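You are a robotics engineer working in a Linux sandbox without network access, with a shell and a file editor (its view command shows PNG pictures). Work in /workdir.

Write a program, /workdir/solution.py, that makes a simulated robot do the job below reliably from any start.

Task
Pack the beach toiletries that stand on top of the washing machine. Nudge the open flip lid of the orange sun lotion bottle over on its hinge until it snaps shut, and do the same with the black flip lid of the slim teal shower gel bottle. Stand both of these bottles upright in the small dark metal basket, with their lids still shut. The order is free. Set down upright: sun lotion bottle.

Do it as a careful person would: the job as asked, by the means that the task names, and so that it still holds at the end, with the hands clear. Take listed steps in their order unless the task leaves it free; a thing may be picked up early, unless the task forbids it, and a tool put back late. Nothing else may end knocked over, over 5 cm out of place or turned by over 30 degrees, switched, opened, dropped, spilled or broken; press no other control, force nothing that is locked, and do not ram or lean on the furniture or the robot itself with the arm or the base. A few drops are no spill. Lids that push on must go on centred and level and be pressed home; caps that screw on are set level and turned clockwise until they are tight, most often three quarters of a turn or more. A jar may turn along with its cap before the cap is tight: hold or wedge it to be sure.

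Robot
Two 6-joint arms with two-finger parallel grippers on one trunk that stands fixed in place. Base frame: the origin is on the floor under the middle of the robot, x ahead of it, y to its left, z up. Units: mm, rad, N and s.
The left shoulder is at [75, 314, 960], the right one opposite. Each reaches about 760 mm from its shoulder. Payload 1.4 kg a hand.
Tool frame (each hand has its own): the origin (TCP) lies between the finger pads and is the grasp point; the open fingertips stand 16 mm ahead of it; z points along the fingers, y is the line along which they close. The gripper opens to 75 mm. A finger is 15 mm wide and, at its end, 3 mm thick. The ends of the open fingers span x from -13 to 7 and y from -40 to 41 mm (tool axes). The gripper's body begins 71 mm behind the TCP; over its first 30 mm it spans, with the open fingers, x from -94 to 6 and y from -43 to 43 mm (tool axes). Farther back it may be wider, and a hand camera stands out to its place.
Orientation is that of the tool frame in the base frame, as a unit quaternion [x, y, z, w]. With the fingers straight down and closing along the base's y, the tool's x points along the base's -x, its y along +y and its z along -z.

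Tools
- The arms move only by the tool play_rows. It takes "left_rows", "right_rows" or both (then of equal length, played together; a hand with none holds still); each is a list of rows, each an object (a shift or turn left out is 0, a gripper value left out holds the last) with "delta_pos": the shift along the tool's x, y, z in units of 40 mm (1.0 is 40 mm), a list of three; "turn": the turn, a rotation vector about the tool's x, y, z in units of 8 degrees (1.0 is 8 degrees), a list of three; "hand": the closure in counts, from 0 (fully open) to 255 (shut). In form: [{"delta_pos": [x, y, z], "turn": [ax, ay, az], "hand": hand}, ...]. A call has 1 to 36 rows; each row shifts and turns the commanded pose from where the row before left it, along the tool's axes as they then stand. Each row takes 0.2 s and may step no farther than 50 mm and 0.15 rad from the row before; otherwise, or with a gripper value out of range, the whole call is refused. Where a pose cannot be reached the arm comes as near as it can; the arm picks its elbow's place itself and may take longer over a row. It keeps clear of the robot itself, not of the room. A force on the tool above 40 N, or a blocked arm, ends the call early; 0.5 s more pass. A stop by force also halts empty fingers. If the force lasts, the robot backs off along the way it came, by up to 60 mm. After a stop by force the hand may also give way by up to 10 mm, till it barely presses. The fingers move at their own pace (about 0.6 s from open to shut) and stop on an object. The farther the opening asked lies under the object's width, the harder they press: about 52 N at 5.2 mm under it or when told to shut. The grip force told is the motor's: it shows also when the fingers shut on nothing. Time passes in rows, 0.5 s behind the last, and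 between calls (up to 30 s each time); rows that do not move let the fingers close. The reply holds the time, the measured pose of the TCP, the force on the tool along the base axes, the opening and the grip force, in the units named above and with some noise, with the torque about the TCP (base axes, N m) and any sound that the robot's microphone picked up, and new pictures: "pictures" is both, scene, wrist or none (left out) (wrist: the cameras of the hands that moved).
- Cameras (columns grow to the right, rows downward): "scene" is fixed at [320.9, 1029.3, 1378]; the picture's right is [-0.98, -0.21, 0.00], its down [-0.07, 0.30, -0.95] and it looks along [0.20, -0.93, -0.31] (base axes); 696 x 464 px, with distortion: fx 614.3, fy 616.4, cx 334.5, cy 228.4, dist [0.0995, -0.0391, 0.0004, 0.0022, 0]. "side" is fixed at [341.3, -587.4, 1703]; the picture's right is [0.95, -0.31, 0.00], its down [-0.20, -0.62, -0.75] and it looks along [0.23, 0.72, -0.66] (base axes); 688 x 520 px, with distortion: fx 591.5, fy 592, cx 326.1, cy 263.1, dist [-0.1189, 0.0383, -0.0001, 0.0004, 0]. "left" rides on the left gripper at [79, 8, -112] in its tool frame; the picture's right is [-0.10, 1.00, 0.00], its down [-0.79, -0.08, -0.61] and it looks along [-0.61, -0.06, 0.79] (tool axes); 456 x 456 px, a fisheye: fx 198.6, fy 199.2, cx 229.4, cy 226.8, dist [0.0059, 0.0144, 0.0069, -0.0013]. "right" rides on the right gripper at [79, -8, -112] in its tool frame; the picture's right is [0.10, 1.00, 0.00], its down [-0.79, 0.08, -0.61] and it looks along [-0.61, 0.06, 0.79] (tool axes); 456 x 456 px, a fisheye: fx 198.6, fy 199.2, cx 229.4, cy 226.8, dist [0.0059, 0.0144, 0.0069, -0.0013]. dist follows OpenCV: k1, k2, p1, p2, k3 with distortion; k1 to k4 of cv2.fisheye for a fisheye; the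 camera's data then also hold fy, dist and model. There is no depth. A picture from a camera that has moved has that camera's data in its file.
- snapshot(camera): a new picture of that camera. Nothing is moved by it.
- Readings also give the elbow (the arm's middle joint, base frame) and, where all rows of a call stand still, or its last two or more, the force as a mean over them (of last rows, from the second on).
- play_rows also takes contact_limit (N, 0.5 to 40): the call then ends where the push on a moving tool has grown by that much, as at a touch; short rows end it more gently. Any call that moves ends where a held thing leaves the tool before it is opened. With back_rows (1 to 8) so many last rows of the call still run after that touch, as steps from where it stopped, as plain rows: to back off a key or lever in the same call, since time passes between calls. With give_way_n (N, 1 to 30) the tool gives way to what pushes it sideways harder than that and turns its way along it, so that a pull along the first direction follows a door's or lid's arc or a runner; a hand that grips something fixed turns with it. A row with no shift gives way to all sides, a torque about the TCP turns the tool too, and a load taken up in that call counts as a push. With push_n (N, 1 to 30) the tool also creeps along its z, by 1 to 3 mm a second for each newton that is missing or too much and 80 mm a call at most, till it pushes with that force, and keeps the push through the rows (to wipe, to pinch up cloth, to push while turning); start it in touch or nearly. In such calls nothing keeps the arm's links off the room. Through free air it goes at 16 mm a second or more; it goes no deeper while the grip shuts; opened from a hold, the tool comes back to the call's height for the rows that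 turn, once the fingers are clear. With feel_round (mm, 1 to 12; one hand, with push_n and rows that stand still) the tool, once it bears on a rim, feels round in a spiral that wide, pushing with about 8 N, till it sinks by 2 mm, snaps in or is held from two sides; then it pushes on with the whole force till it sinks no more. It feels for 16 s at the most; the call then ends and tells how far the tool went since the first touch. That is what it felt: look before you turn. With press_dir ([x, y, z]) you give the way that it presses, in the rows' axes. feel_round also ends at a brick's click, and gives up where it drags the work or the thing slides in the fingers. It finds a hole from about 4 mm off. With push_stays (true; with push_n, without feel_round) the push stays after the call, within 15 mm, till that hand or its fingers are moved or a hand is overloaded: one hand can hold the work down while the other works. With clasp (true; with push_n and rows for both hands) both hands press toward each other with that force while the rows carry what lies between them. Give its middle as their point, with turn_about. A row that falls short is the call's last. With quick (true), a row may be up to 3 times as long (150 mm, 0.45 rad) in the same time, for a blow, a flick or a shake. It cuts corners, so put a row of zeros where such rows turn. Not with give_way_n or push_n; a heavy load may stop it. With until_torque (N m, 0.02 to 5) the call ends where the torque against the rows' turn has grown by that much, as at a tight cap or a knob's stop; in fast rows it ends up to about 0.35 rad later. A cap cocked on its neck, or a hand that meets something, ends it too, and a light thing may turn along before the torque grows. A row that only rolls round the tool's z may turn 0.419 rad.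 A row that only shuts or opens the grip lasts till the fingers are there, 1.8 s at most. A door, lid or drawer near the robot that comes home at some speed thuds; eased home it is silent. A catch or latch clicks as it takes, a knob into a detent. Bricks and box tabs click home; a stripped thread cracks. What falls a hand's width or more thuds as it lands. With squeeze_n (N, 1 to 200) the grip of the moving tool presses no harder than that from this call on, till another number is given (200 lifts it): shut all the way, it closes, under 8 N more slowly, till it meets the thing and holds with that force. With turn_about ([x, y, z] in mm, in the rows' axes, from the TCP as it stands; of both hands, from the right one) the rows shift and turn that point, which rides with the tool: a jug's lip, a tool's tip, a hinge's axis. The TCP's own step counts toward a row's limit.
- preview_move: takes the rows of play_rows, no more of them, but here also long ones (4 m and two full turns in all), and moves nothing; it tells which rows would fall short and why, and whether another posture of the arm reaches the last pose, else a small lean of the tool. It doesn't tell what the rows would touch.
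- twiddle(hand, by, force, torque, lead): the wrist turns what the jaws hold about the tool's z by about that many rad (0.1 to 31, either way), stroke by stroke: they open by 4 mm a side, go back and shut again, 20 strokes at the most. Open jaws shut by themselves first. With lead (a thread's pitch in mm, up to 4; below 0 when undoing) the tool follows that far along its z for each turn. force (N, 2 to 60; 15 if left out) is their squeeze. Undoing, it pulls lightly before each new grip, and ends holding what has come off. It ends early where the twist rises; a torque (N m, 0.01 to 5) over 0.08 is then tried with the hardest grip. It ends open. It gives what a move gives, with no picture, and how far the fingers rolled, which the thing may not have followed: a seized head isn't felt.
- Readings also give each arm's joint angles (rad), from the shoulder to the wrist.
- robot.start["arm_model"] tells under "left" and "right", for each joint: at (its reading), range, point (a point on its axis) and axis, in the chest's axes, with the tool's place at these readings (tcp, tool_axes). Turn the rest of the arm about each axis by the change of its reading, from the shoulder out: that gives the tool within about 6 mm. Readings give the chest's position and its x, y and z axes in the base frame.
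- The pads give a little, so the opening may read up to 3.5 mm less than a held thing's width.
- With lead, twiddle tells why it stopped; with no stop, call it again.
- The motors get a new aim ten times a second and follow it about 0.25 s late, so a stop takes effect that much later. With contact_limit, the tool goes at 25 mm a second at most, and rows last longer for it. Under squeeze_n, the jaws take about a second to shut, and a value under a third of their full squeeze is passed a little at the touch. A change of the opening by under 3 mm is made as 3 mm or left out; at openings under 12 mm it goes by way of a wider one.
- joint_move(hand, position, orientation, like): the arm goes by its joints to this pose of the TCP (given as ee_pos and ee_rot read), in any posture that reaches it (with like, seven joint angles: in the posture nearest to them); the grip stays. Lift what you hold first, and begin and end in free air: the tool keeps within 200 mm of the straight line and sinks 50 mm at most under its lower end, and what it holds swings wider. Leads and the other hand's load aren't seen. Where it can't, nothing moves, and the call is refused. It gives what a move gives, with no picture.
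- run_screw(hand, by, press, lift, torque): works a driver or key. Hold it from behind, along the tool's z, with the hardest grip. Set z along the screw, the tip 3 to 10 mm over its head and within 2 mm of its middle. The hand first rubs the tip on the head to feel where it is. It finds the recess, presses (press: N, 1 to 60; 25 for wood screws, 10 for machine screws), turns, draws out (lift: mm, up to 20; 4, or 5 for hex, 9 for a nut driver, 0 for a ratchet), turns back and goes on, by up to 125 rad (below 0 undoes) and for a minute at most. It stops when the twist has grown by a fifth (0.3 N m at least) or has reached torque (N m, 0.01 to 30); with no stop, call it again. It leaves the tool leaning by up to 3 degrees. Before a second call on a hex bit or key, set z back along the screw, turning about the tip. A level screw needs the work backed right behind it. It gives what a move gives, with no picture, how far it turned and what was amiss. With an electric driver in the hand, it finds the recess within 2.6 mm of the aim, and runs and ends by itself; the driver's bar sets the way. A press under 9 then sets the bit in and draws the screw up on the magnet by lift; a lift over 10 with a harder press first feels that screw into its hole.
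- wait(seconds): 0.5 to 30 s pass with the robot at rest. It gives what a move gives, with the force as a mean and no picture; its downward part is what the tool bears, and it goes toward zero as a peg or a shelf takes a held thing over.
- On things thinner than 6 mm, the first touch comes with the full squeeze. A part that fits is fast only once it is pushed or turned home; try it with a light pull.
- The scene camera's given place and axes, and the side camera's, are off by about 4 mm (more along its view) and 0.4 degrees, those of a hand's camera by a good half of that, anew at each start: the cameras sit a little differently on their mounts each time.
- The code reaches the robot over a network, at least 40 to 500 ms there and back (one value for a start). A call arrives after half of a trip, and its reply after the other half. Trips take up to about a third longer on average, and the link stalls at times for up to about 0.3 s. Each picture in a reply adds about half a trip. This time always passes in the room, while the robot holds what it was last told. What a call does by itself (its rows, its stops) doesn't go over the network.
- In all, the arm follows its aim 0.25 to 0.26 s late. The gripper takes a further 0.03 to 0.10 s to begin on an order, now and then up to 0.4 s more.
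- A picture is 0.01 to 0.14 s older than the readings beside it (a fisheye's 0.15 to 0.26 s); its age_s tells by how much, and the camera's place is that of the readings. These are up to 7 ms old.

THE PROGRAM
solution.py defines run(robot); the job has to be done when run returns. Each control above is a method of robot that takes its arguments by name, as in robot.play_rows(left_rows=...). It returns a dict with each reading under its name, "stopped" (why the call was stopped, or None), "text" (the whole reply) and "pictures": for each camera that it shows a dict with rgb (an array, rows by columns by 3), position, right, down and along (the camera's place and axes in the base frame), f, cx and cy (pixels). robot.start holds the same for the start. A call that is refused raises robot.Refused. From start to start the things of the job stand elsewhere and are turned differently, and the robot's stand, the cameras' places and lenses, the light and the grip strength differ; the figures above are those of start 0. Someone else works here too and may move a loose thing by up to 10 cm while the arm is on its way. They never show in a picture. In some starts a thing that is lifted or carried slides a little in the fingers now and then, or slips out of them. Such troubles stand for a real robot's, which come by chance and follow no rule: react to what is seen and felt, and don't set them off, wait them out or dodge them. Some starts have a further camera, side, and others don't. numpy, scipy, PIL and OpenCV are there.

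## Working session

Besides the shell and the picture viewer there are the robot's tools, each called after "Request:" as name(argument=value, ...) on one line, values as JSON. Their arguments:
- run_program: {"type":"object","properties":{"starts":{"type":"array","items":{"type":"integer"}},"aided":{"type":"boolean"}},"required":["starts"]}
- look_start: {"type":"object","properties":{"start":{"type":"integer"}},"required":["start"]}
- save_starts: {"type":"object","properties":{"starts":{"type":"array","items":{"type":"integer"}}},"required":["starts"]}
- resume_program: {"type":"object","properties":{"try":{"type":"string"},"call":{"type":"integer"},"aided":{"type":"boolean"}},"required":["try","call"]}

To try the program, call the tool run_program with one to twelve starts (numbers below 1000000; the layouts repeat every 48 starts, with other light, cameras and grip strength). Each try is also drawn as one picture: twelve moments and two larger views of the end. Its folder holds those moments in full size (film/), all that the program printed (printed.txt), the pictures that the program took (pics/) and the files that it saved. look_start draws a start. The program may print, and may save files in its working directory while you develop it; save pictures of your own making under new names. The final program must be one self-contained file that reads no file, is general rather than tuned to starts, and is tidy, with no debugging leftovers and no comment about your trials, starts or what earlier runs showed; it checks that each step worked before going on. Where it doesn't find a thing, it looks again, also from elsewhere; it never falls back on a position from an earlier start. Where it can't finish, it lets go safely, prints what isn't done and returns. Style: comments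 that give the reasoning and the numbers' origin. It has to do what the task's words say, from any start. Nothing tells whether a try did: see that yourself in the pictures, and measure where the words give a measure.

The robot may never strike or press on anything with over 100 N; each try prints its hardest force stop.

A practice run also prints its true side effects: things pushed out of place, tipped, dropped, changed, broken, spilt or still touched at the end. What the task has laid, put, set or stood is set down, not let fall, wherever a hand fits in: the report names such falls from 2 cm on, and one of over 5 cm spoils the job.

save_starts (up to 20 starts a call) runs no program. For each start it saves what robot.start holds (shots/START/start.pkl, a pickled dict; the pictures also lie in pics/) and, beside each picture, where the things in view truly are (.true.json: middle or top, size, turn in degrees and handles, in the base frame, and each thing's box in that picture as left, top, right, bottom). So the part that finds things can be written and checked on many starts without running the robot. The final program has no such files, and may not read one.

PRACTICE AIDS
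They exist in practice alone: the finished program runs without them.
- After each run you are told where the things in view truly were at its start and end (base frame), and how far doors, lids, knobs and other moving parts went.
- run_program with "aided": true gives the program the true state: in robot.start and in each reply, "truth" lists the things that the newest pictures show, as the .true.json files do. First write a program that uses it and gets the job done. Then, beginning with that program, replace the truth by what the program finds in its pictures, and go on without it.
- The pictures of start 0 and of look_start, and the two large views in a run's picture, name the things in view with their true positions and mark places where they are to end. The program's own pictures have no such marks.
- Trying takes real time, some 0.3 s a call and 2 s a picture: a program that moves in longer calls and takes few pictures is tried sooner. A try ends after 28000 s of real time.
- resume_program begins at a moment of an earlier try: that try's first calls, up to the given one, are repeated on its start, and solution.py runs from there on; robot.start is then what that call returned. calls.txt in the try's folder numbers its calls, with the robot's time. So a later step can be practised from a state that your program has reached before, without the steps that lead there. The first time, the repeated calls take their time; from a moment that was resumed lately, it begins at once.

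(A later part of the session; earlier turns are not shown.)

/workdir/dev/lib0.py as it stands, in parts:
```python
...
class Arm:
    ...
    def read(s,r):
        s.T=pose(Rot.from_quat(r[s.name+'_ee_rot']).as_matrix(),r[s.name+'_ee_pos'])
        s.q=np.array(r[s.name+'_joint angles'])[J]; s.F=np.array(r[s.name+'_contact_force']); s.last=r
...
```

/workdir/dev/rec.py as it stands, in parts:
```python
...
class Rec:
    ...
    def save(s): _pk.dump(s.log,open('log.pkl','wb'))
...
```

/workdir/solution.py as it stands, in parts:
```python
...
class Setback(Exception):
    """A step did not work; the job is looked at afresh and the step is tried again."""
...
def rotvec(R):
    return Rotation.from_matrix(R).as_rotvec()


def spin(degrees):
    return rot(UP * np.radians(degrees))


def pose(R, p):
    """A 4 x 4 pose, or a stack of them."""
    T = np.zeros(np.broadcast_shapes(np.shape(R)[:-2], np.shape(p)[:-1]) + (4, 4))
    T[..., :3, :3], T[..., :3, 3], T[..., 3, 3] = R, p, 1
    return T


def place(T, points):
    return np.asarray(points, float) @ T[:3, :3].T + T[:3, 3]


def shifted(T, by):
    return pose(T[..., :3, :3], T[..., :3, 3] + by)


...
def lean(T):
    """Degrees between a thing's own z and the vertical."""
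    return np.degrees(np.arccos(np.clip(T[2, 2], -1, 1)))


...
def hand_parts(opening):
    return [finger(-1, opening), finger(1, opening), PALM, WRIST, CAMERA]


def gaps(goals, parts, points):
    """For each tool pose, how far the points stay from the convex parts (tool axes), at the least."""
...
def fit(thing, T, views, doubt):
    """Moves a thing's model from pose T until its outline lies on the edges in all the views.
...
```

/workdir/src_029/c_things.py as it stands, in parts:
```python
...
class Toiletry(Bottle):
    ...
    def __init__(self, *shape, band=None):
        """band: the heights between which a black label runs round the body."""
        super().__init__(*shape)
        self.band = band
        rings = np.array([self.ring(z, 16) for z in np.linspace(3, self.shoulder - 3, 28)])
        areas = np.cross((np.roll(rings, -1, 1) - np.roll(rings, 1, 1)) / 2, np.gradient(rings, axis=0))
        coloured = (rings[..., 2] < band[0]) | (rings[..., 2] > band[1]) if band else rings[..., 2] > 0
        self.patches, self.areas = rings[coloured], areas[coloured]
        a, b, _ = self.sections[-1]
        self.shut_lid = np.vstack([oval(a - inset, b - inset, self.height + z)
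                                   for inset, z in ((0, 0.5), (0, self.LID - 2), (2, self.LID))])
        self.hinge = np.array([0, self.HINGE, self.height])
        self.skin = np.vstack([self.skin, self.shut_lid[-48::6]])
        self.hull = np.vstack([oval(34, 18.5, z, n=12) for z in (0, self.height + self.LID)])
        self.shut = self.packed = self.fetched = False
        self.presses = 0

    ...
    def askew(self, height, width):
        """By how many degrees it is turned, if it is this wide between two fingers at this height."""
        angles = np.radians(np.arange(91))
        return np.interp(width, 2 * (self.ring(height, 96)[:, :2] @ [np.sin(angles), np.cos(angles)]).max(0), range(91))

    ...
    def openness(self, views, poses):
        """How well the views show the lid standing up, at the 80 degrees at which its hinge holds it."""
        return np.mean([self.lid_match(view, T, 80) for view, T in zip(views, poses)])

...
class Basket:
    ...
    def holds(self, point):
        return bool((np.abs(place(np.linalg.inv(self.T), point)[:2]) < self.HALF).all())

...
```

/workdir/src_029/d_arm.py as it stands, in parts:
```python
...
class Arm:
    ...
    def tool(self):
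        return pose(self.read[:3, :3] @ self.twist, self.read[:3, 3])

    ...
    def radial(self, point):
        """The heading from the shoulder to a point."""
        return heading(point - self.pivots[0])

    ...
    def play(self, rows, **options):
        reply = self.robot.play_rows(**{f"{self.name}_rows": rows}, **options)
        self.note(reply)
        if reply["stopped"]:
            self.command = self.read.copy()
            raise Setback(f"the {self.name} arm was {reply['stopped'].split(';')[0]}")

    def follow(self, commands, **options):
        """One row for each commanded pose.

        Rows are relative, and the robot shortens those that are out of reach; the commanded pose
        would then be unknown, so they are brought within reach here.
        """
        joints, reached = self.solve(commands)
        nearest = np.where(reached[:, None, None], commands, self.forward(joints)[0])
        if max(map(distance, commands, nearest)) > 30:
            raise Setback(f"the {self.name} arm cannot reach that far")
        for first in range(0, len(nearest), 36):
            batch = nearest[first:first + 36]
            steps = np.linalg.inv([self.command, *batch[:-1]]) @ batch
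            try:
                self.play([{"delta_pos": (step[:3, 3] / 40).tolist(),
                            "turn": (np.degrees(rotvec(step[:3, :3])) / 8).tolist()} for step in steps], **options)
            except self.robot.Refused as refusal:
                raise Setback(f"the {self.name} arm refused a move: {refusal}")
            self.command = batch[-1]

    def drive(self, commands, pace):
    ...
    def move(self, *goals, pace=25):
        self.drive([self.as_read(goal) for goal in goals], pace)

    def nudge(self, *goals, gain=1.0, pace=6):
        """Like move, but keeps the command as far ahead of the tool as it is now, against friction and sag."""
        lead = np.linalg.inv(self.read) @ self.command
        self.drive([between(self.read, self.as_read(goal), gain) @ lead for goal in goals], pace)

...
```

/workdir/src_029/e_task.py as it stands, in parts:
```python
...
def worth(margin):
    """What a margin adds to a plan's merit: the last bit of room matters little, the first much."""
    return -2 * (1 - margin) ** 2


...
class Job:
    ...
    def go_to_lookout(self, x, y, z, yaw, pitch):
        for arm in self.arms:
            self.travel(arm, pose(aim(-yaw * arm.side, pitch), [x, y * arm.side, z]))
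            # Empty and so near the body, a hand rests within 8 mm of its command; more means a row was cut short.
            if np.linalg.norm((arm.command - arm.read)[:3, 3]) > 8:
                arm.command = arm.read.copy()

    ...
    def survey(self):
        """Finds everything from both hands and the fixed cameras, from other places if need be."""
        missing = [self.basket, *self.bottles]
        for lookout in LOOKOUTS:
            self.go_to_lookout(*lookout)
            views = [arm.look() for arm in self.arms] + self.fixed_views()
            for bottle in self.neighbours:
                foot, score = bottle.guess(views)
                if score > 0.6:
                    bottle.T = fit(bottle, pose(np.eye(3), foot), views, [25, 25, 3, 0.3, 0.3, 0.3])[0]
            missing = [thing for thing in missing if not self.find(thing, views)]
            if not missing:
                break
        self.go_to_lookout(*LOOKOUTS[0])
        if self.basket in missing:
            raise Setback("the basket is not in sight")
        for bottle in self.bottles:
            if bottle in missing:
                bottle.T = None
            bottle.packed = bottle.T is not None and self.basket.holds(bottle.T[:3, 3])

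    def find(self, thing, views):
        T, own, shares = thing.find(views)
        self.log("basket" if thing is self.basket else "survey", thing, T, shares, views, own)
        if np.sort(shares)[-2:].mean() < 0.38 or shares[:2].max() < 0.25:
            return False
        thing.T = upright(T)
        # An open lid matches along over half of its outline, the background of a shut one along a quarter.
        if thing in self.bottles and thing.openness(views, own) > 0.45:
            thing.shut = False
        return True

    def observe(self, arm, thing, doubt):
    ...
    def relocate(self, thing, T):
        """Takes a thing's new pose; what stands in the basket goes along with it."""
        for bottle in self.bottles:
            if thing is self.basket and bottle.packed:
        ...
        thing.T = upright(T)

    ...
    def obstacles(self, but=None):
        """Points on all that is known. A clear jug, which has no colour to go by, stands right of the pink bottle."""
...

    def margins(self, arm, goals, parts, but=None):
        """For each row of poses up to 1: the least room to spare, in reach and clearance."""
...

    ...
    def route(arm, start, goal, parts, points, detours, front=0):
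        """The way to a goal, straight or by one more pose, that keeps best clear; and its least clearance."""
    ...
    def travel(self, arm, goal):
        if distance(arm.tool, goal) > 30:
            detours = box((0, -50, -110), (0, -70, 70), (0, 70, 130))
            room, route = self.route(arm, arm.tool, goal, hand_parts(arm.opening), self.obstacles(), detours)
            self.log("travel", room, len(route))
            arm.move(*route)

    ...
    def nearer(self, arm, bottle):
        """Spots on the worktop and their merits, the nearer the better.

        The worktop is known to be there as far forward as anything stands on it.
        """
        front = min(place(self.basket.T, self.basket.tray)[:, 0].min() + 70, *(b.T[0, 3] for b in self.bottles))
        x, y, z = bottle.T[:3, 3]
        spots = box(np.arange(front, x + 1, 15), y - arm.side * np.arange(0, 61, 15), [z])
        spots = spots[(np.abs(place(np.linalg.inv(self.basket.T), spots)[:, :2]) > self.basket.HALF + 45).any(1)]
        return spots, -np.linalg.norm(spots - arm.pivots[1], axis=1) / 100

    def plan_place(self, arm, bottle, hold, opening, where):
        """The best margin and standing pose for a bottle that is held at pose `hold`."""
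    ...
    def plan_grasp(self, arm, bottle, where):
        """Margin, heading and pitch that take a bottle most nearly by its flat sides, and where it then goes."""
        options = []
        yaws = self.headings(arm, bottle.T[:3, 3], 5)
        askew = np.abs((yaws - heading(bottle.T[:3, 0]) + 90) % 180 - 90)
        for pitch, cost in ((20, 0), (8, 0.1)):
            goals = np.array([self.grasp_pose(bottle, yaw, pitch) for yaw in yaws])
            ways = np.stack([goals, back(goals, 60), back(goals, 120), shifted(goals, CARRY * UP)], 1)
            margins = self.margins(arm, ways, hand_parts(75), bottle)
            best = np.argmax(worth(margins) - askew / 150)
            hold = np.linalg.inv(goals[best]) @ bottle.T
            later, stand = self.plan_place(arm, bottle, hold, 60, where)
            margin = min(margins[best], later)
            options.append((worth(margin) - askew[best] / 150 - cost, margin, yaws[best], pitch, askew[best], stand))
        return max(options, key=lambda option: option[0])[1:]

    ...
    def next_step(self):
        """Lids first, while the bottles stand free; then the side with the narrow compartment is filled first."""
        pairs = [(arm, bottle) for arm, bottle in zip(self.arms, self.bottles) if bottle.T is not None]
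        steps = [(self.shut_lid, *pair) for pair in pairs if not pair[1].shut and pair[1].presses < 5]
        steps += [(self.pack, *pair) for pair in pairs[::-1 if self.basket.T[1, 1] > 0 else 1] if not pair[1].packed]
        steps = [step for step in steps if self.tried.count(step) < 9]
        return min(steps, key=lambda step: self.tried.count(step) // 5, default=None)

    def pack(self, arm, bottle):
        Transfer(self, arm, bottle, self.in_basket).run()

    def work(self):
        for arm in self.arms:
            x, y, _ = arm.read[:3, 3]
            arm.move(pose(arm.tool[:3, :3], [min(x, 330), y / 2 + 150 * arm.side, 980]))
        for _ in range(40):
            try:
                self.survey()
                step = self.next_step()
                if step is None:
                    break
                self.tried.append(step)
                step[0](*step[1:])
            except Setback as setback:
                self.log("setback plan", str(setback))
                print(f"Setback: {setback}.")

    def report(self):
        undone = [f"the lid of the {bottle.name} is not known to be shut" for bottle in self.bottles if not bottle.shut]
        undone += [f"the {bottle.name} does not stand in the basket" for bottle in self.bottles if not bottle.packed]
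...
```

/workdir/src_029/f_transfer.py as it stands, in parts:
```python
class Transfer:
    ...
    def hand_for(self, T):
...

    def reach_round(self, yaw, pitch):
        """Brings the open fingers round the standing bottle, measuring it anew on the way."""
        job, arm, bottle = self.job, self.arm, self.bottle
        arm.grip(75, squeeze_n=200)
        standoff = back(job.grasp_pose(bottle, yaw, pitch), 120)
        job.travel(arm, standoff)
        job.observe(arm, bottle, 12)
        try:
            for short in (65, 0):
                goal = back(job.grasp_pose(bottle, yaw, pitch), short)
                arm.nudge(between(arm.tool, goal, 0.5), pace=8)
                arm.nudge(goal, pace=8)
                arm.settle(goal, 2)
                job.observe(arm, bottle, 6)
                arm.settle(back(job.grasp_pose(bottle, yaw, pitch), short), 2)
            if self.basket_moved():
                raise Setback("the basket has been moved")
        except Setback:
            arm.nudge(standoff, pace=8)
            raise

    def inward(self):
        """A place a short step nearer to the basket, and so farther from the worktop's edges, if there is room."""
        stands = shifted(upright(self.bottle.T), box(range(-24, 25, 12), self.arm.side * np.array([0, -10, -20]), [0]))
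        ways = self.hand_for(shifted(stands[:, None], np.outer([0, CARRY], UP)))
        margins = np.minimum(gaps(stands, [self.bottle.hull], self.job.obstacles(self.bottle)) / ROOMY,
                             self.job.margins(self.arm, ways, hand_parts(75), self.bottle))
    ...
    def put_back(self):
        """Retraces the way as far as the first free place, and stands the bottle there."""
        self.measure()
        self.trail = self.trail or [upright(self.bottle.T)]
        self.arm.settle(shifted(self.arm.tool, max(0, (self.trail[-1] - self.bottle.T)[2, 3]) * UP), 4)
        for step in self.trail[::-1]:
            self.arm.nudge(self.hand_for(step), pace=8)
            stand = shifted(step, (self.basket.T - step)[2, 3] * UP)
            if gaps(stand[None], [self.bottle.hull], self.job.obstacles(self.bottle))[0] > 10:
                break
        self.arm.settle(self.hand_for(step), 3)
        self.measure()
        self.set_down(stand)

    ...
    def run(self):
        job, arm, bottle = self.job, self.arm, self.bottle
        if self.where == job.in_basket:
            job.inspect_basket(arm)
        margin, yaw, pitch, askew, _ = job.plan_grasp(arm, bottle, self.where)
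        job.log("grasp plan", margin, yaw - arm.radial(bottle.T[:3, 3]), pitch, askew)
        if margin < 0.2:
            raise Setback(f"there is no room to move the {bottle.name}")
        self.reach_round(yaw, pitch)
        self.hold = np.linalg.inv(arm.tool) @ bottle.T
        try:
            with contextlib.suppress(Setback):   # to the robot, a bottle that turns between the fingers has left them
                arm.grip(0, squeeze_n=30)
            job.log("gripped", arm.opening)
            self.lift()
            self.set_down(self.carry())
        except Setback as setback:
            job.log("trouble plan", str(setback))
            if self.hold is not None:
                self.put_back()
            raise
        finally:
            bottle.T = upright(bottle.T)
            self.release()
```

```bash
cd /workdir; python3 - <<'E'
import re
def sub(f,a,b):
    s=open(f).read(); assert s.count(a)==1,(f,a,s.count(a)); open(f,'w').write(s.replace(a,b))
f='src/e_task.py'
sub(f,'''        for bottle in self.bottles:
            if bottle in missing:
                bottle.T = None
            bottle.packed = bottle.T is not None and self.basket.holds(bottle.T[:3, 3])
''','''        for bottle in self.bottles:
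            if bottle in missing:
                bottle.T = None
            bottle.packed = bottle.T is not None and bottle.erect and self.basket.holds(bottle.T[:3, 3])
''')
sub(f,'''        # An open lid matches along over half of its outline, the background of a shut one along a quarter.
        if thing in self.bottles and thing.openness(views, own) > 0.45:
            thing.shut = False
        return True
''','''        if thing in self.bottles:
            # An open lid matches along over half of its outline, the background of a shut one along a quarter.
            thing.shut = thing.shut and thing.openness(views, own) < 0.45
            # A bottle rights itself from up to 8 degrees, so one that rests against something leans by more.
            thing.erect = lean(fit(thing, T, views, [3, 3, 3, 5, 5, 3])[0]) < 7
            self.log("erect", lean(fit(thing, T, views, [3, 3, 3, 5, 5, 3])[0]), thing.openness(views, own))
        return True
''')
sub('src/c_things.py','self.shut = self.packed = self.fetched = False','self.shut = self.erect = self.packed = self.fetched = False')
sub(f,'''        front = min(place(self.basket.T, self.basket.tray)[:, 0].min() + 70, *(b.T[0, 3] for b in self.bottles))
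''','''        front = min(place(self.basket.T, self.basket.tray)[:, 0].min() + 70,
                    *(other.T[0, 3] for other in self.bottles if other.T is not None))
''')
sub(f,'''        """Lids first, while the bottles stand free; then the side with the narrow compartment is filled first."""
        pairs = [(arm, bottle) for arm, bottle in zip(self.arms, self.bottles) if bottle.T is not None]
        steps = [(self.shut_lid, *pair) for pair in pairs if not pair[1].shut and pair[1].presses < 5]
        steps += [(self.pack, *pair) for pair in pairs[::-1 if self.basket.T[1, 1] > 0 else 1] if not pair[1].packed]
        steps = [step for step in steps if self.tried.count(step) < 9]
''','''        """Lids first, while the bottles stand free; then the side with the narrow compartment is filled first.

        A bottle is the task of the arm on its side of the basket. A step that keeps failing lets the others go first.
        """
        left, right = self.arms
        pairs = [(left if bottle.T[1, 3] > self.basket.T[1, 3] else right, bottle)
                 for bottle in self.bottles if bottle.T is not None]
        steps = [(self.shut_lid, arm, bottle) for arm, bottle in pairs if not bottle.shut and bottle.presses < 5]
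        pairs.sort(key=lambda pair: pair[0].side * self.basket.T[1, 1])
        steps += [(self.pack, arm, bottle) for arm, bottle in pairs if not bottle.packed]
        steps = [step for step in steps if self.tried.count(step) < 9]
''')
sub(f,'''        for arm in self.arms:
            x, y, _ = arm.read[:3, 3]
            arm.move(pose(arm.tool[:3, :3], [min(x, 330), y / 2 + 150 * arm.side, 980]))
''','''        for arm in self.arms:   # up and in first: the hands begin low, in front of the machine
            x, y, _ = arm.read[:3, 3]
            with contextlib.suppress(Setback):
                arm.move(pose(arm.tool[:3, :3], [min(x, 330), y / 2 + 150 * arm.side, 980]))
''')
sub(f,'''            room, route = self.route(arm, arm.tool, goal, hand_parts(arm.opening), self.obstacles(), detours)
            self.log("travel", room, len(route))
''','''            _, route = self.route(arm, arm.tool, goal, hand_parts(arm.opening), self.obstacles(), detours)
            self.log("travel", _, len(route))
''')
sub(f,'''        """Margin, heading and pitch that take a bottle most nearly by its flat sides, and where it then goes."""''',
'''        """Margin, heading and pitch that take a bottle most nearly by its flat sides, and let it be set down."""''')
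sub(f,'''            later, stand = self.plan_place(arm, bottle, hold, 60, where)
            margin = min(margins[best], later)
            options.append((worth(margin) - askew[best] / 150 - cost, margin, yaws[best], pitch, askew[best], stand))
''','''            margin = min(margins[best], self.plan_place(arm, bottle, hold, 60, where)[0])
            options.append((worth(margin) - askew[best] / 150 - cost, margin, yaws[best], pitch))
''')
f='src/f_transfer.py'
sub(f,'''        margin, yaw, pitch, askew, _ = job.plan_grasp(arm, bottle, self.where)
        job.log("grasp plan", margin, yaw - arm.radial(bottle.T[:3, 3]), pitch, askew)
''','''        margin, yaw, pitch = job.plan_grasp(arm, bottle, self.where)
        job.log("grasp plan", margin, yaw - arm.radial(bottle.T[:3, 3]), pitch)
''')
sub(f,'''        for step in self.trail[::-1]:
            self.arm.nudge(self.hand_for(step), pace=8)
''','''        while self.trail:
            step = self.trail.pop()
            self.arm.nudge(self.hand_for(step), pace=8)
''')
sub(f,'''        except Setback as setback:
            job.log("trouble plan", str(setback))
            if self.hold is not None:
                self.put_back()
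            raise
''','''        except Setback:
            job.log("trouble plan", str(__import__("sys").exc_info()[1]))
            for _ in range(3):   # the fingers are not to open before the bottle stands somewhere
                with contextlib.suppress(Setback):
                    if self.hold is not None:
                        self.put_back()
                    break
            raise
''')
f='src/d_arm.py'
sub(f,'''        reply = self.robot.play_rows(**{f"{self.name}_rows": rows}, **options)
''','''        try:
            reply = self.robot.play_rows(**{f"{self.name}_rows": rows}, **options)
        except self.robot.Refused as refusal:
            raise Setback(f"the {self.name} arm refused a move: {refusal}")
''')
sub(f,'''            try:
                self.play([{"delta_pos": (step[:3, 3] / 40).tolist(),
                            "turn": (np.degrees(rotvec(step[:3, :3])) / 8).tolist()} for step in steps], **options)
            except self.robot.Refused as refusal:
                raise Setback(f"the {self.name} arm refused a move: {refusal}")
''','''            self.play([{"delta_pos": (step[:3, 3] / 40).tolist(),
                        "turn": (np.degrees(rotvec(step[:3, :3])) / 8).tolist()} for step in steps], **options)
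''')
E
cat > dev/emul.py <<'E'

# ---- emulate the mover by falsifying the belief, and a start without the side camera
_rng=None
def _emulate(job, step):
    """Each (kind of step, bottle) is upset once."""
    key=(step[0].__name__, step[2].name)
    if key in job.upset: return
    job.upset.add(key)
    if _rng.random()<0.35: return
    thing=step[2] if key[0]=='shut_lid' or _rng.random()<0.6 else job.basket
    for _ in range(200):
        a=_rng.uniform(0,2*np.pi); d=_rng.uniform(25,100); by=d*np.array([np.cos(a),np.sin(a),0])
        T=shifted(thing.T@pose(spin(_rng.uniform(-20,20)),[0,0,0]),by)
        if thing is job.basket:
            ok=all(np.abs(place(np.linalg.inv(T),b.T[:3,3])[:2]).__sub__(job.basket.HALF).max()>45 for b in job.bottles if not b.packed) and 540<T[0,3]<700
        else:
            ok=gaps(T[None],[thing.hull],job.obstacles(thing))[0]>25 and not job.basket.holds(T[:3,3]) and 500<T[0,3]<720
        if ok: break
    else: return
    print('EMULATED',key,thing.name,np.round(-by[:2])); job.log('EMULATED plan',str(key),thing.name,-by)
    job.relocate(thing,T)
_next=Job.next_step
def _ns(self):
    step=_next(self)
    if step is not None: _emulate(self,step)
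    return step
Job.next_step=_ns
def run(robot):
    global _rng
    _rng=np.random.default_rng(int(robot.start['pictures']['scene']['rgb'].sum())%100000)
    robot=Rec(robot)
    robot.start=dict(robot.start); robot.start['pictures']={k:v for k,v in robot.start['pictures'].items() if k!='side'}
    try: job=Job(robot); job.upset=set(); job.work(); job.report()
    finally: robot.save()
E
cat src/[a-z]*.py dev/rec.py dev/run1.py dev/emul.py > solution.py; python3 -m py_compile solution.py; cat dev/sum.py
```

```text
import sys,glob,re
for d in sorted(glob.glob(f'/workdir/runs/{sys.argv[1]}_*'),key=lambda d:int(d.split('start')[1])):
    L=open(d+'/detail.txt').read().splitlines(); out=[]
    for l in L:
        w=l.split()
        if w[1] in('setback','trouble'): out.append(f'{w[0]} {w[1][0].upper()}:'+' '.join(w[3:])[:60])
        elif w[1]=='**' and 'click' not in l: out.append(w[0]+' '+l[len(w[0])+4:][:70])
        elif w[1:3]==['grasp','plan']: out.append(f'G{w[3]}/a{float(w[6]):.0f}')
        elif w[1:3]==['place','plan']: out.append(f'P{w[3]}')
        elif w[1:3]==['carry','plan']: out.append(f'C{float(w[3]):.0f}')
        elif w[1:3]==['press','plan']: out.append(f'L{w[3]}')
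    print(d.split('/')[-1],'; '.join(out))
    H=[l for l in L if ' hold ' in l and 'foot' in l]
    print('    ',' '.join(l.split()[2][1]+str(int(float(l.split('foot ')[1].split()[0]))-850) for l in H).replace(' u',' ').replace(' h',' '))
```

```bash
cd /workdir; sed -i "s|out.append(f'G{w\[3\]}/a{float(w\[6\]):.0f}')|out.append(f'G{w[3]}')\n        elif w[1]=='EMULATED': out.append('EMU '+l.split('plan')[1].replace(' bottle','').replace('shower ','').replace('sun ',''))|" dev/sum.py; cat dev/sum.py | head -12
```

```text
import sys,glob,re
for d in sorted(glob.glob(f'/workdir/runs/{sys.argv[1]}_*'),key=lambda d:int(d.split('start')[1])):
    L=open(d+'/detail.txt').read().splitlines(); out=[]
    for l in L:
        w=l.split()
        if w[1] in('setback','trouble'): out.append(f'{w[0]} {w[1][0].upper()}:'+' '.join(w[3:])[:60])
        elif w[1]=='**' and 'click' not in l: out.append(w[0]+' '+l[len(w[0])+4:][:70])
        elif w[1:3]==['grasp','plan']: out.append(f'G{w[3]}')
        elif w[1]=='EMULATED': out.append('EMU '+l.split('plan')[1].replace(' bottle','').replace('shower ','').replace('sun ',''))
        elif w[1:3]==['place','plan']: out.append(f'P{w[3]}')
        elif w[1:3]==['carry','plan']: out.append(f'C{float(w[3]):.0f}')
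        elif w[1:3]==['press','plan']: out.append(f'L{w[3]}')
```

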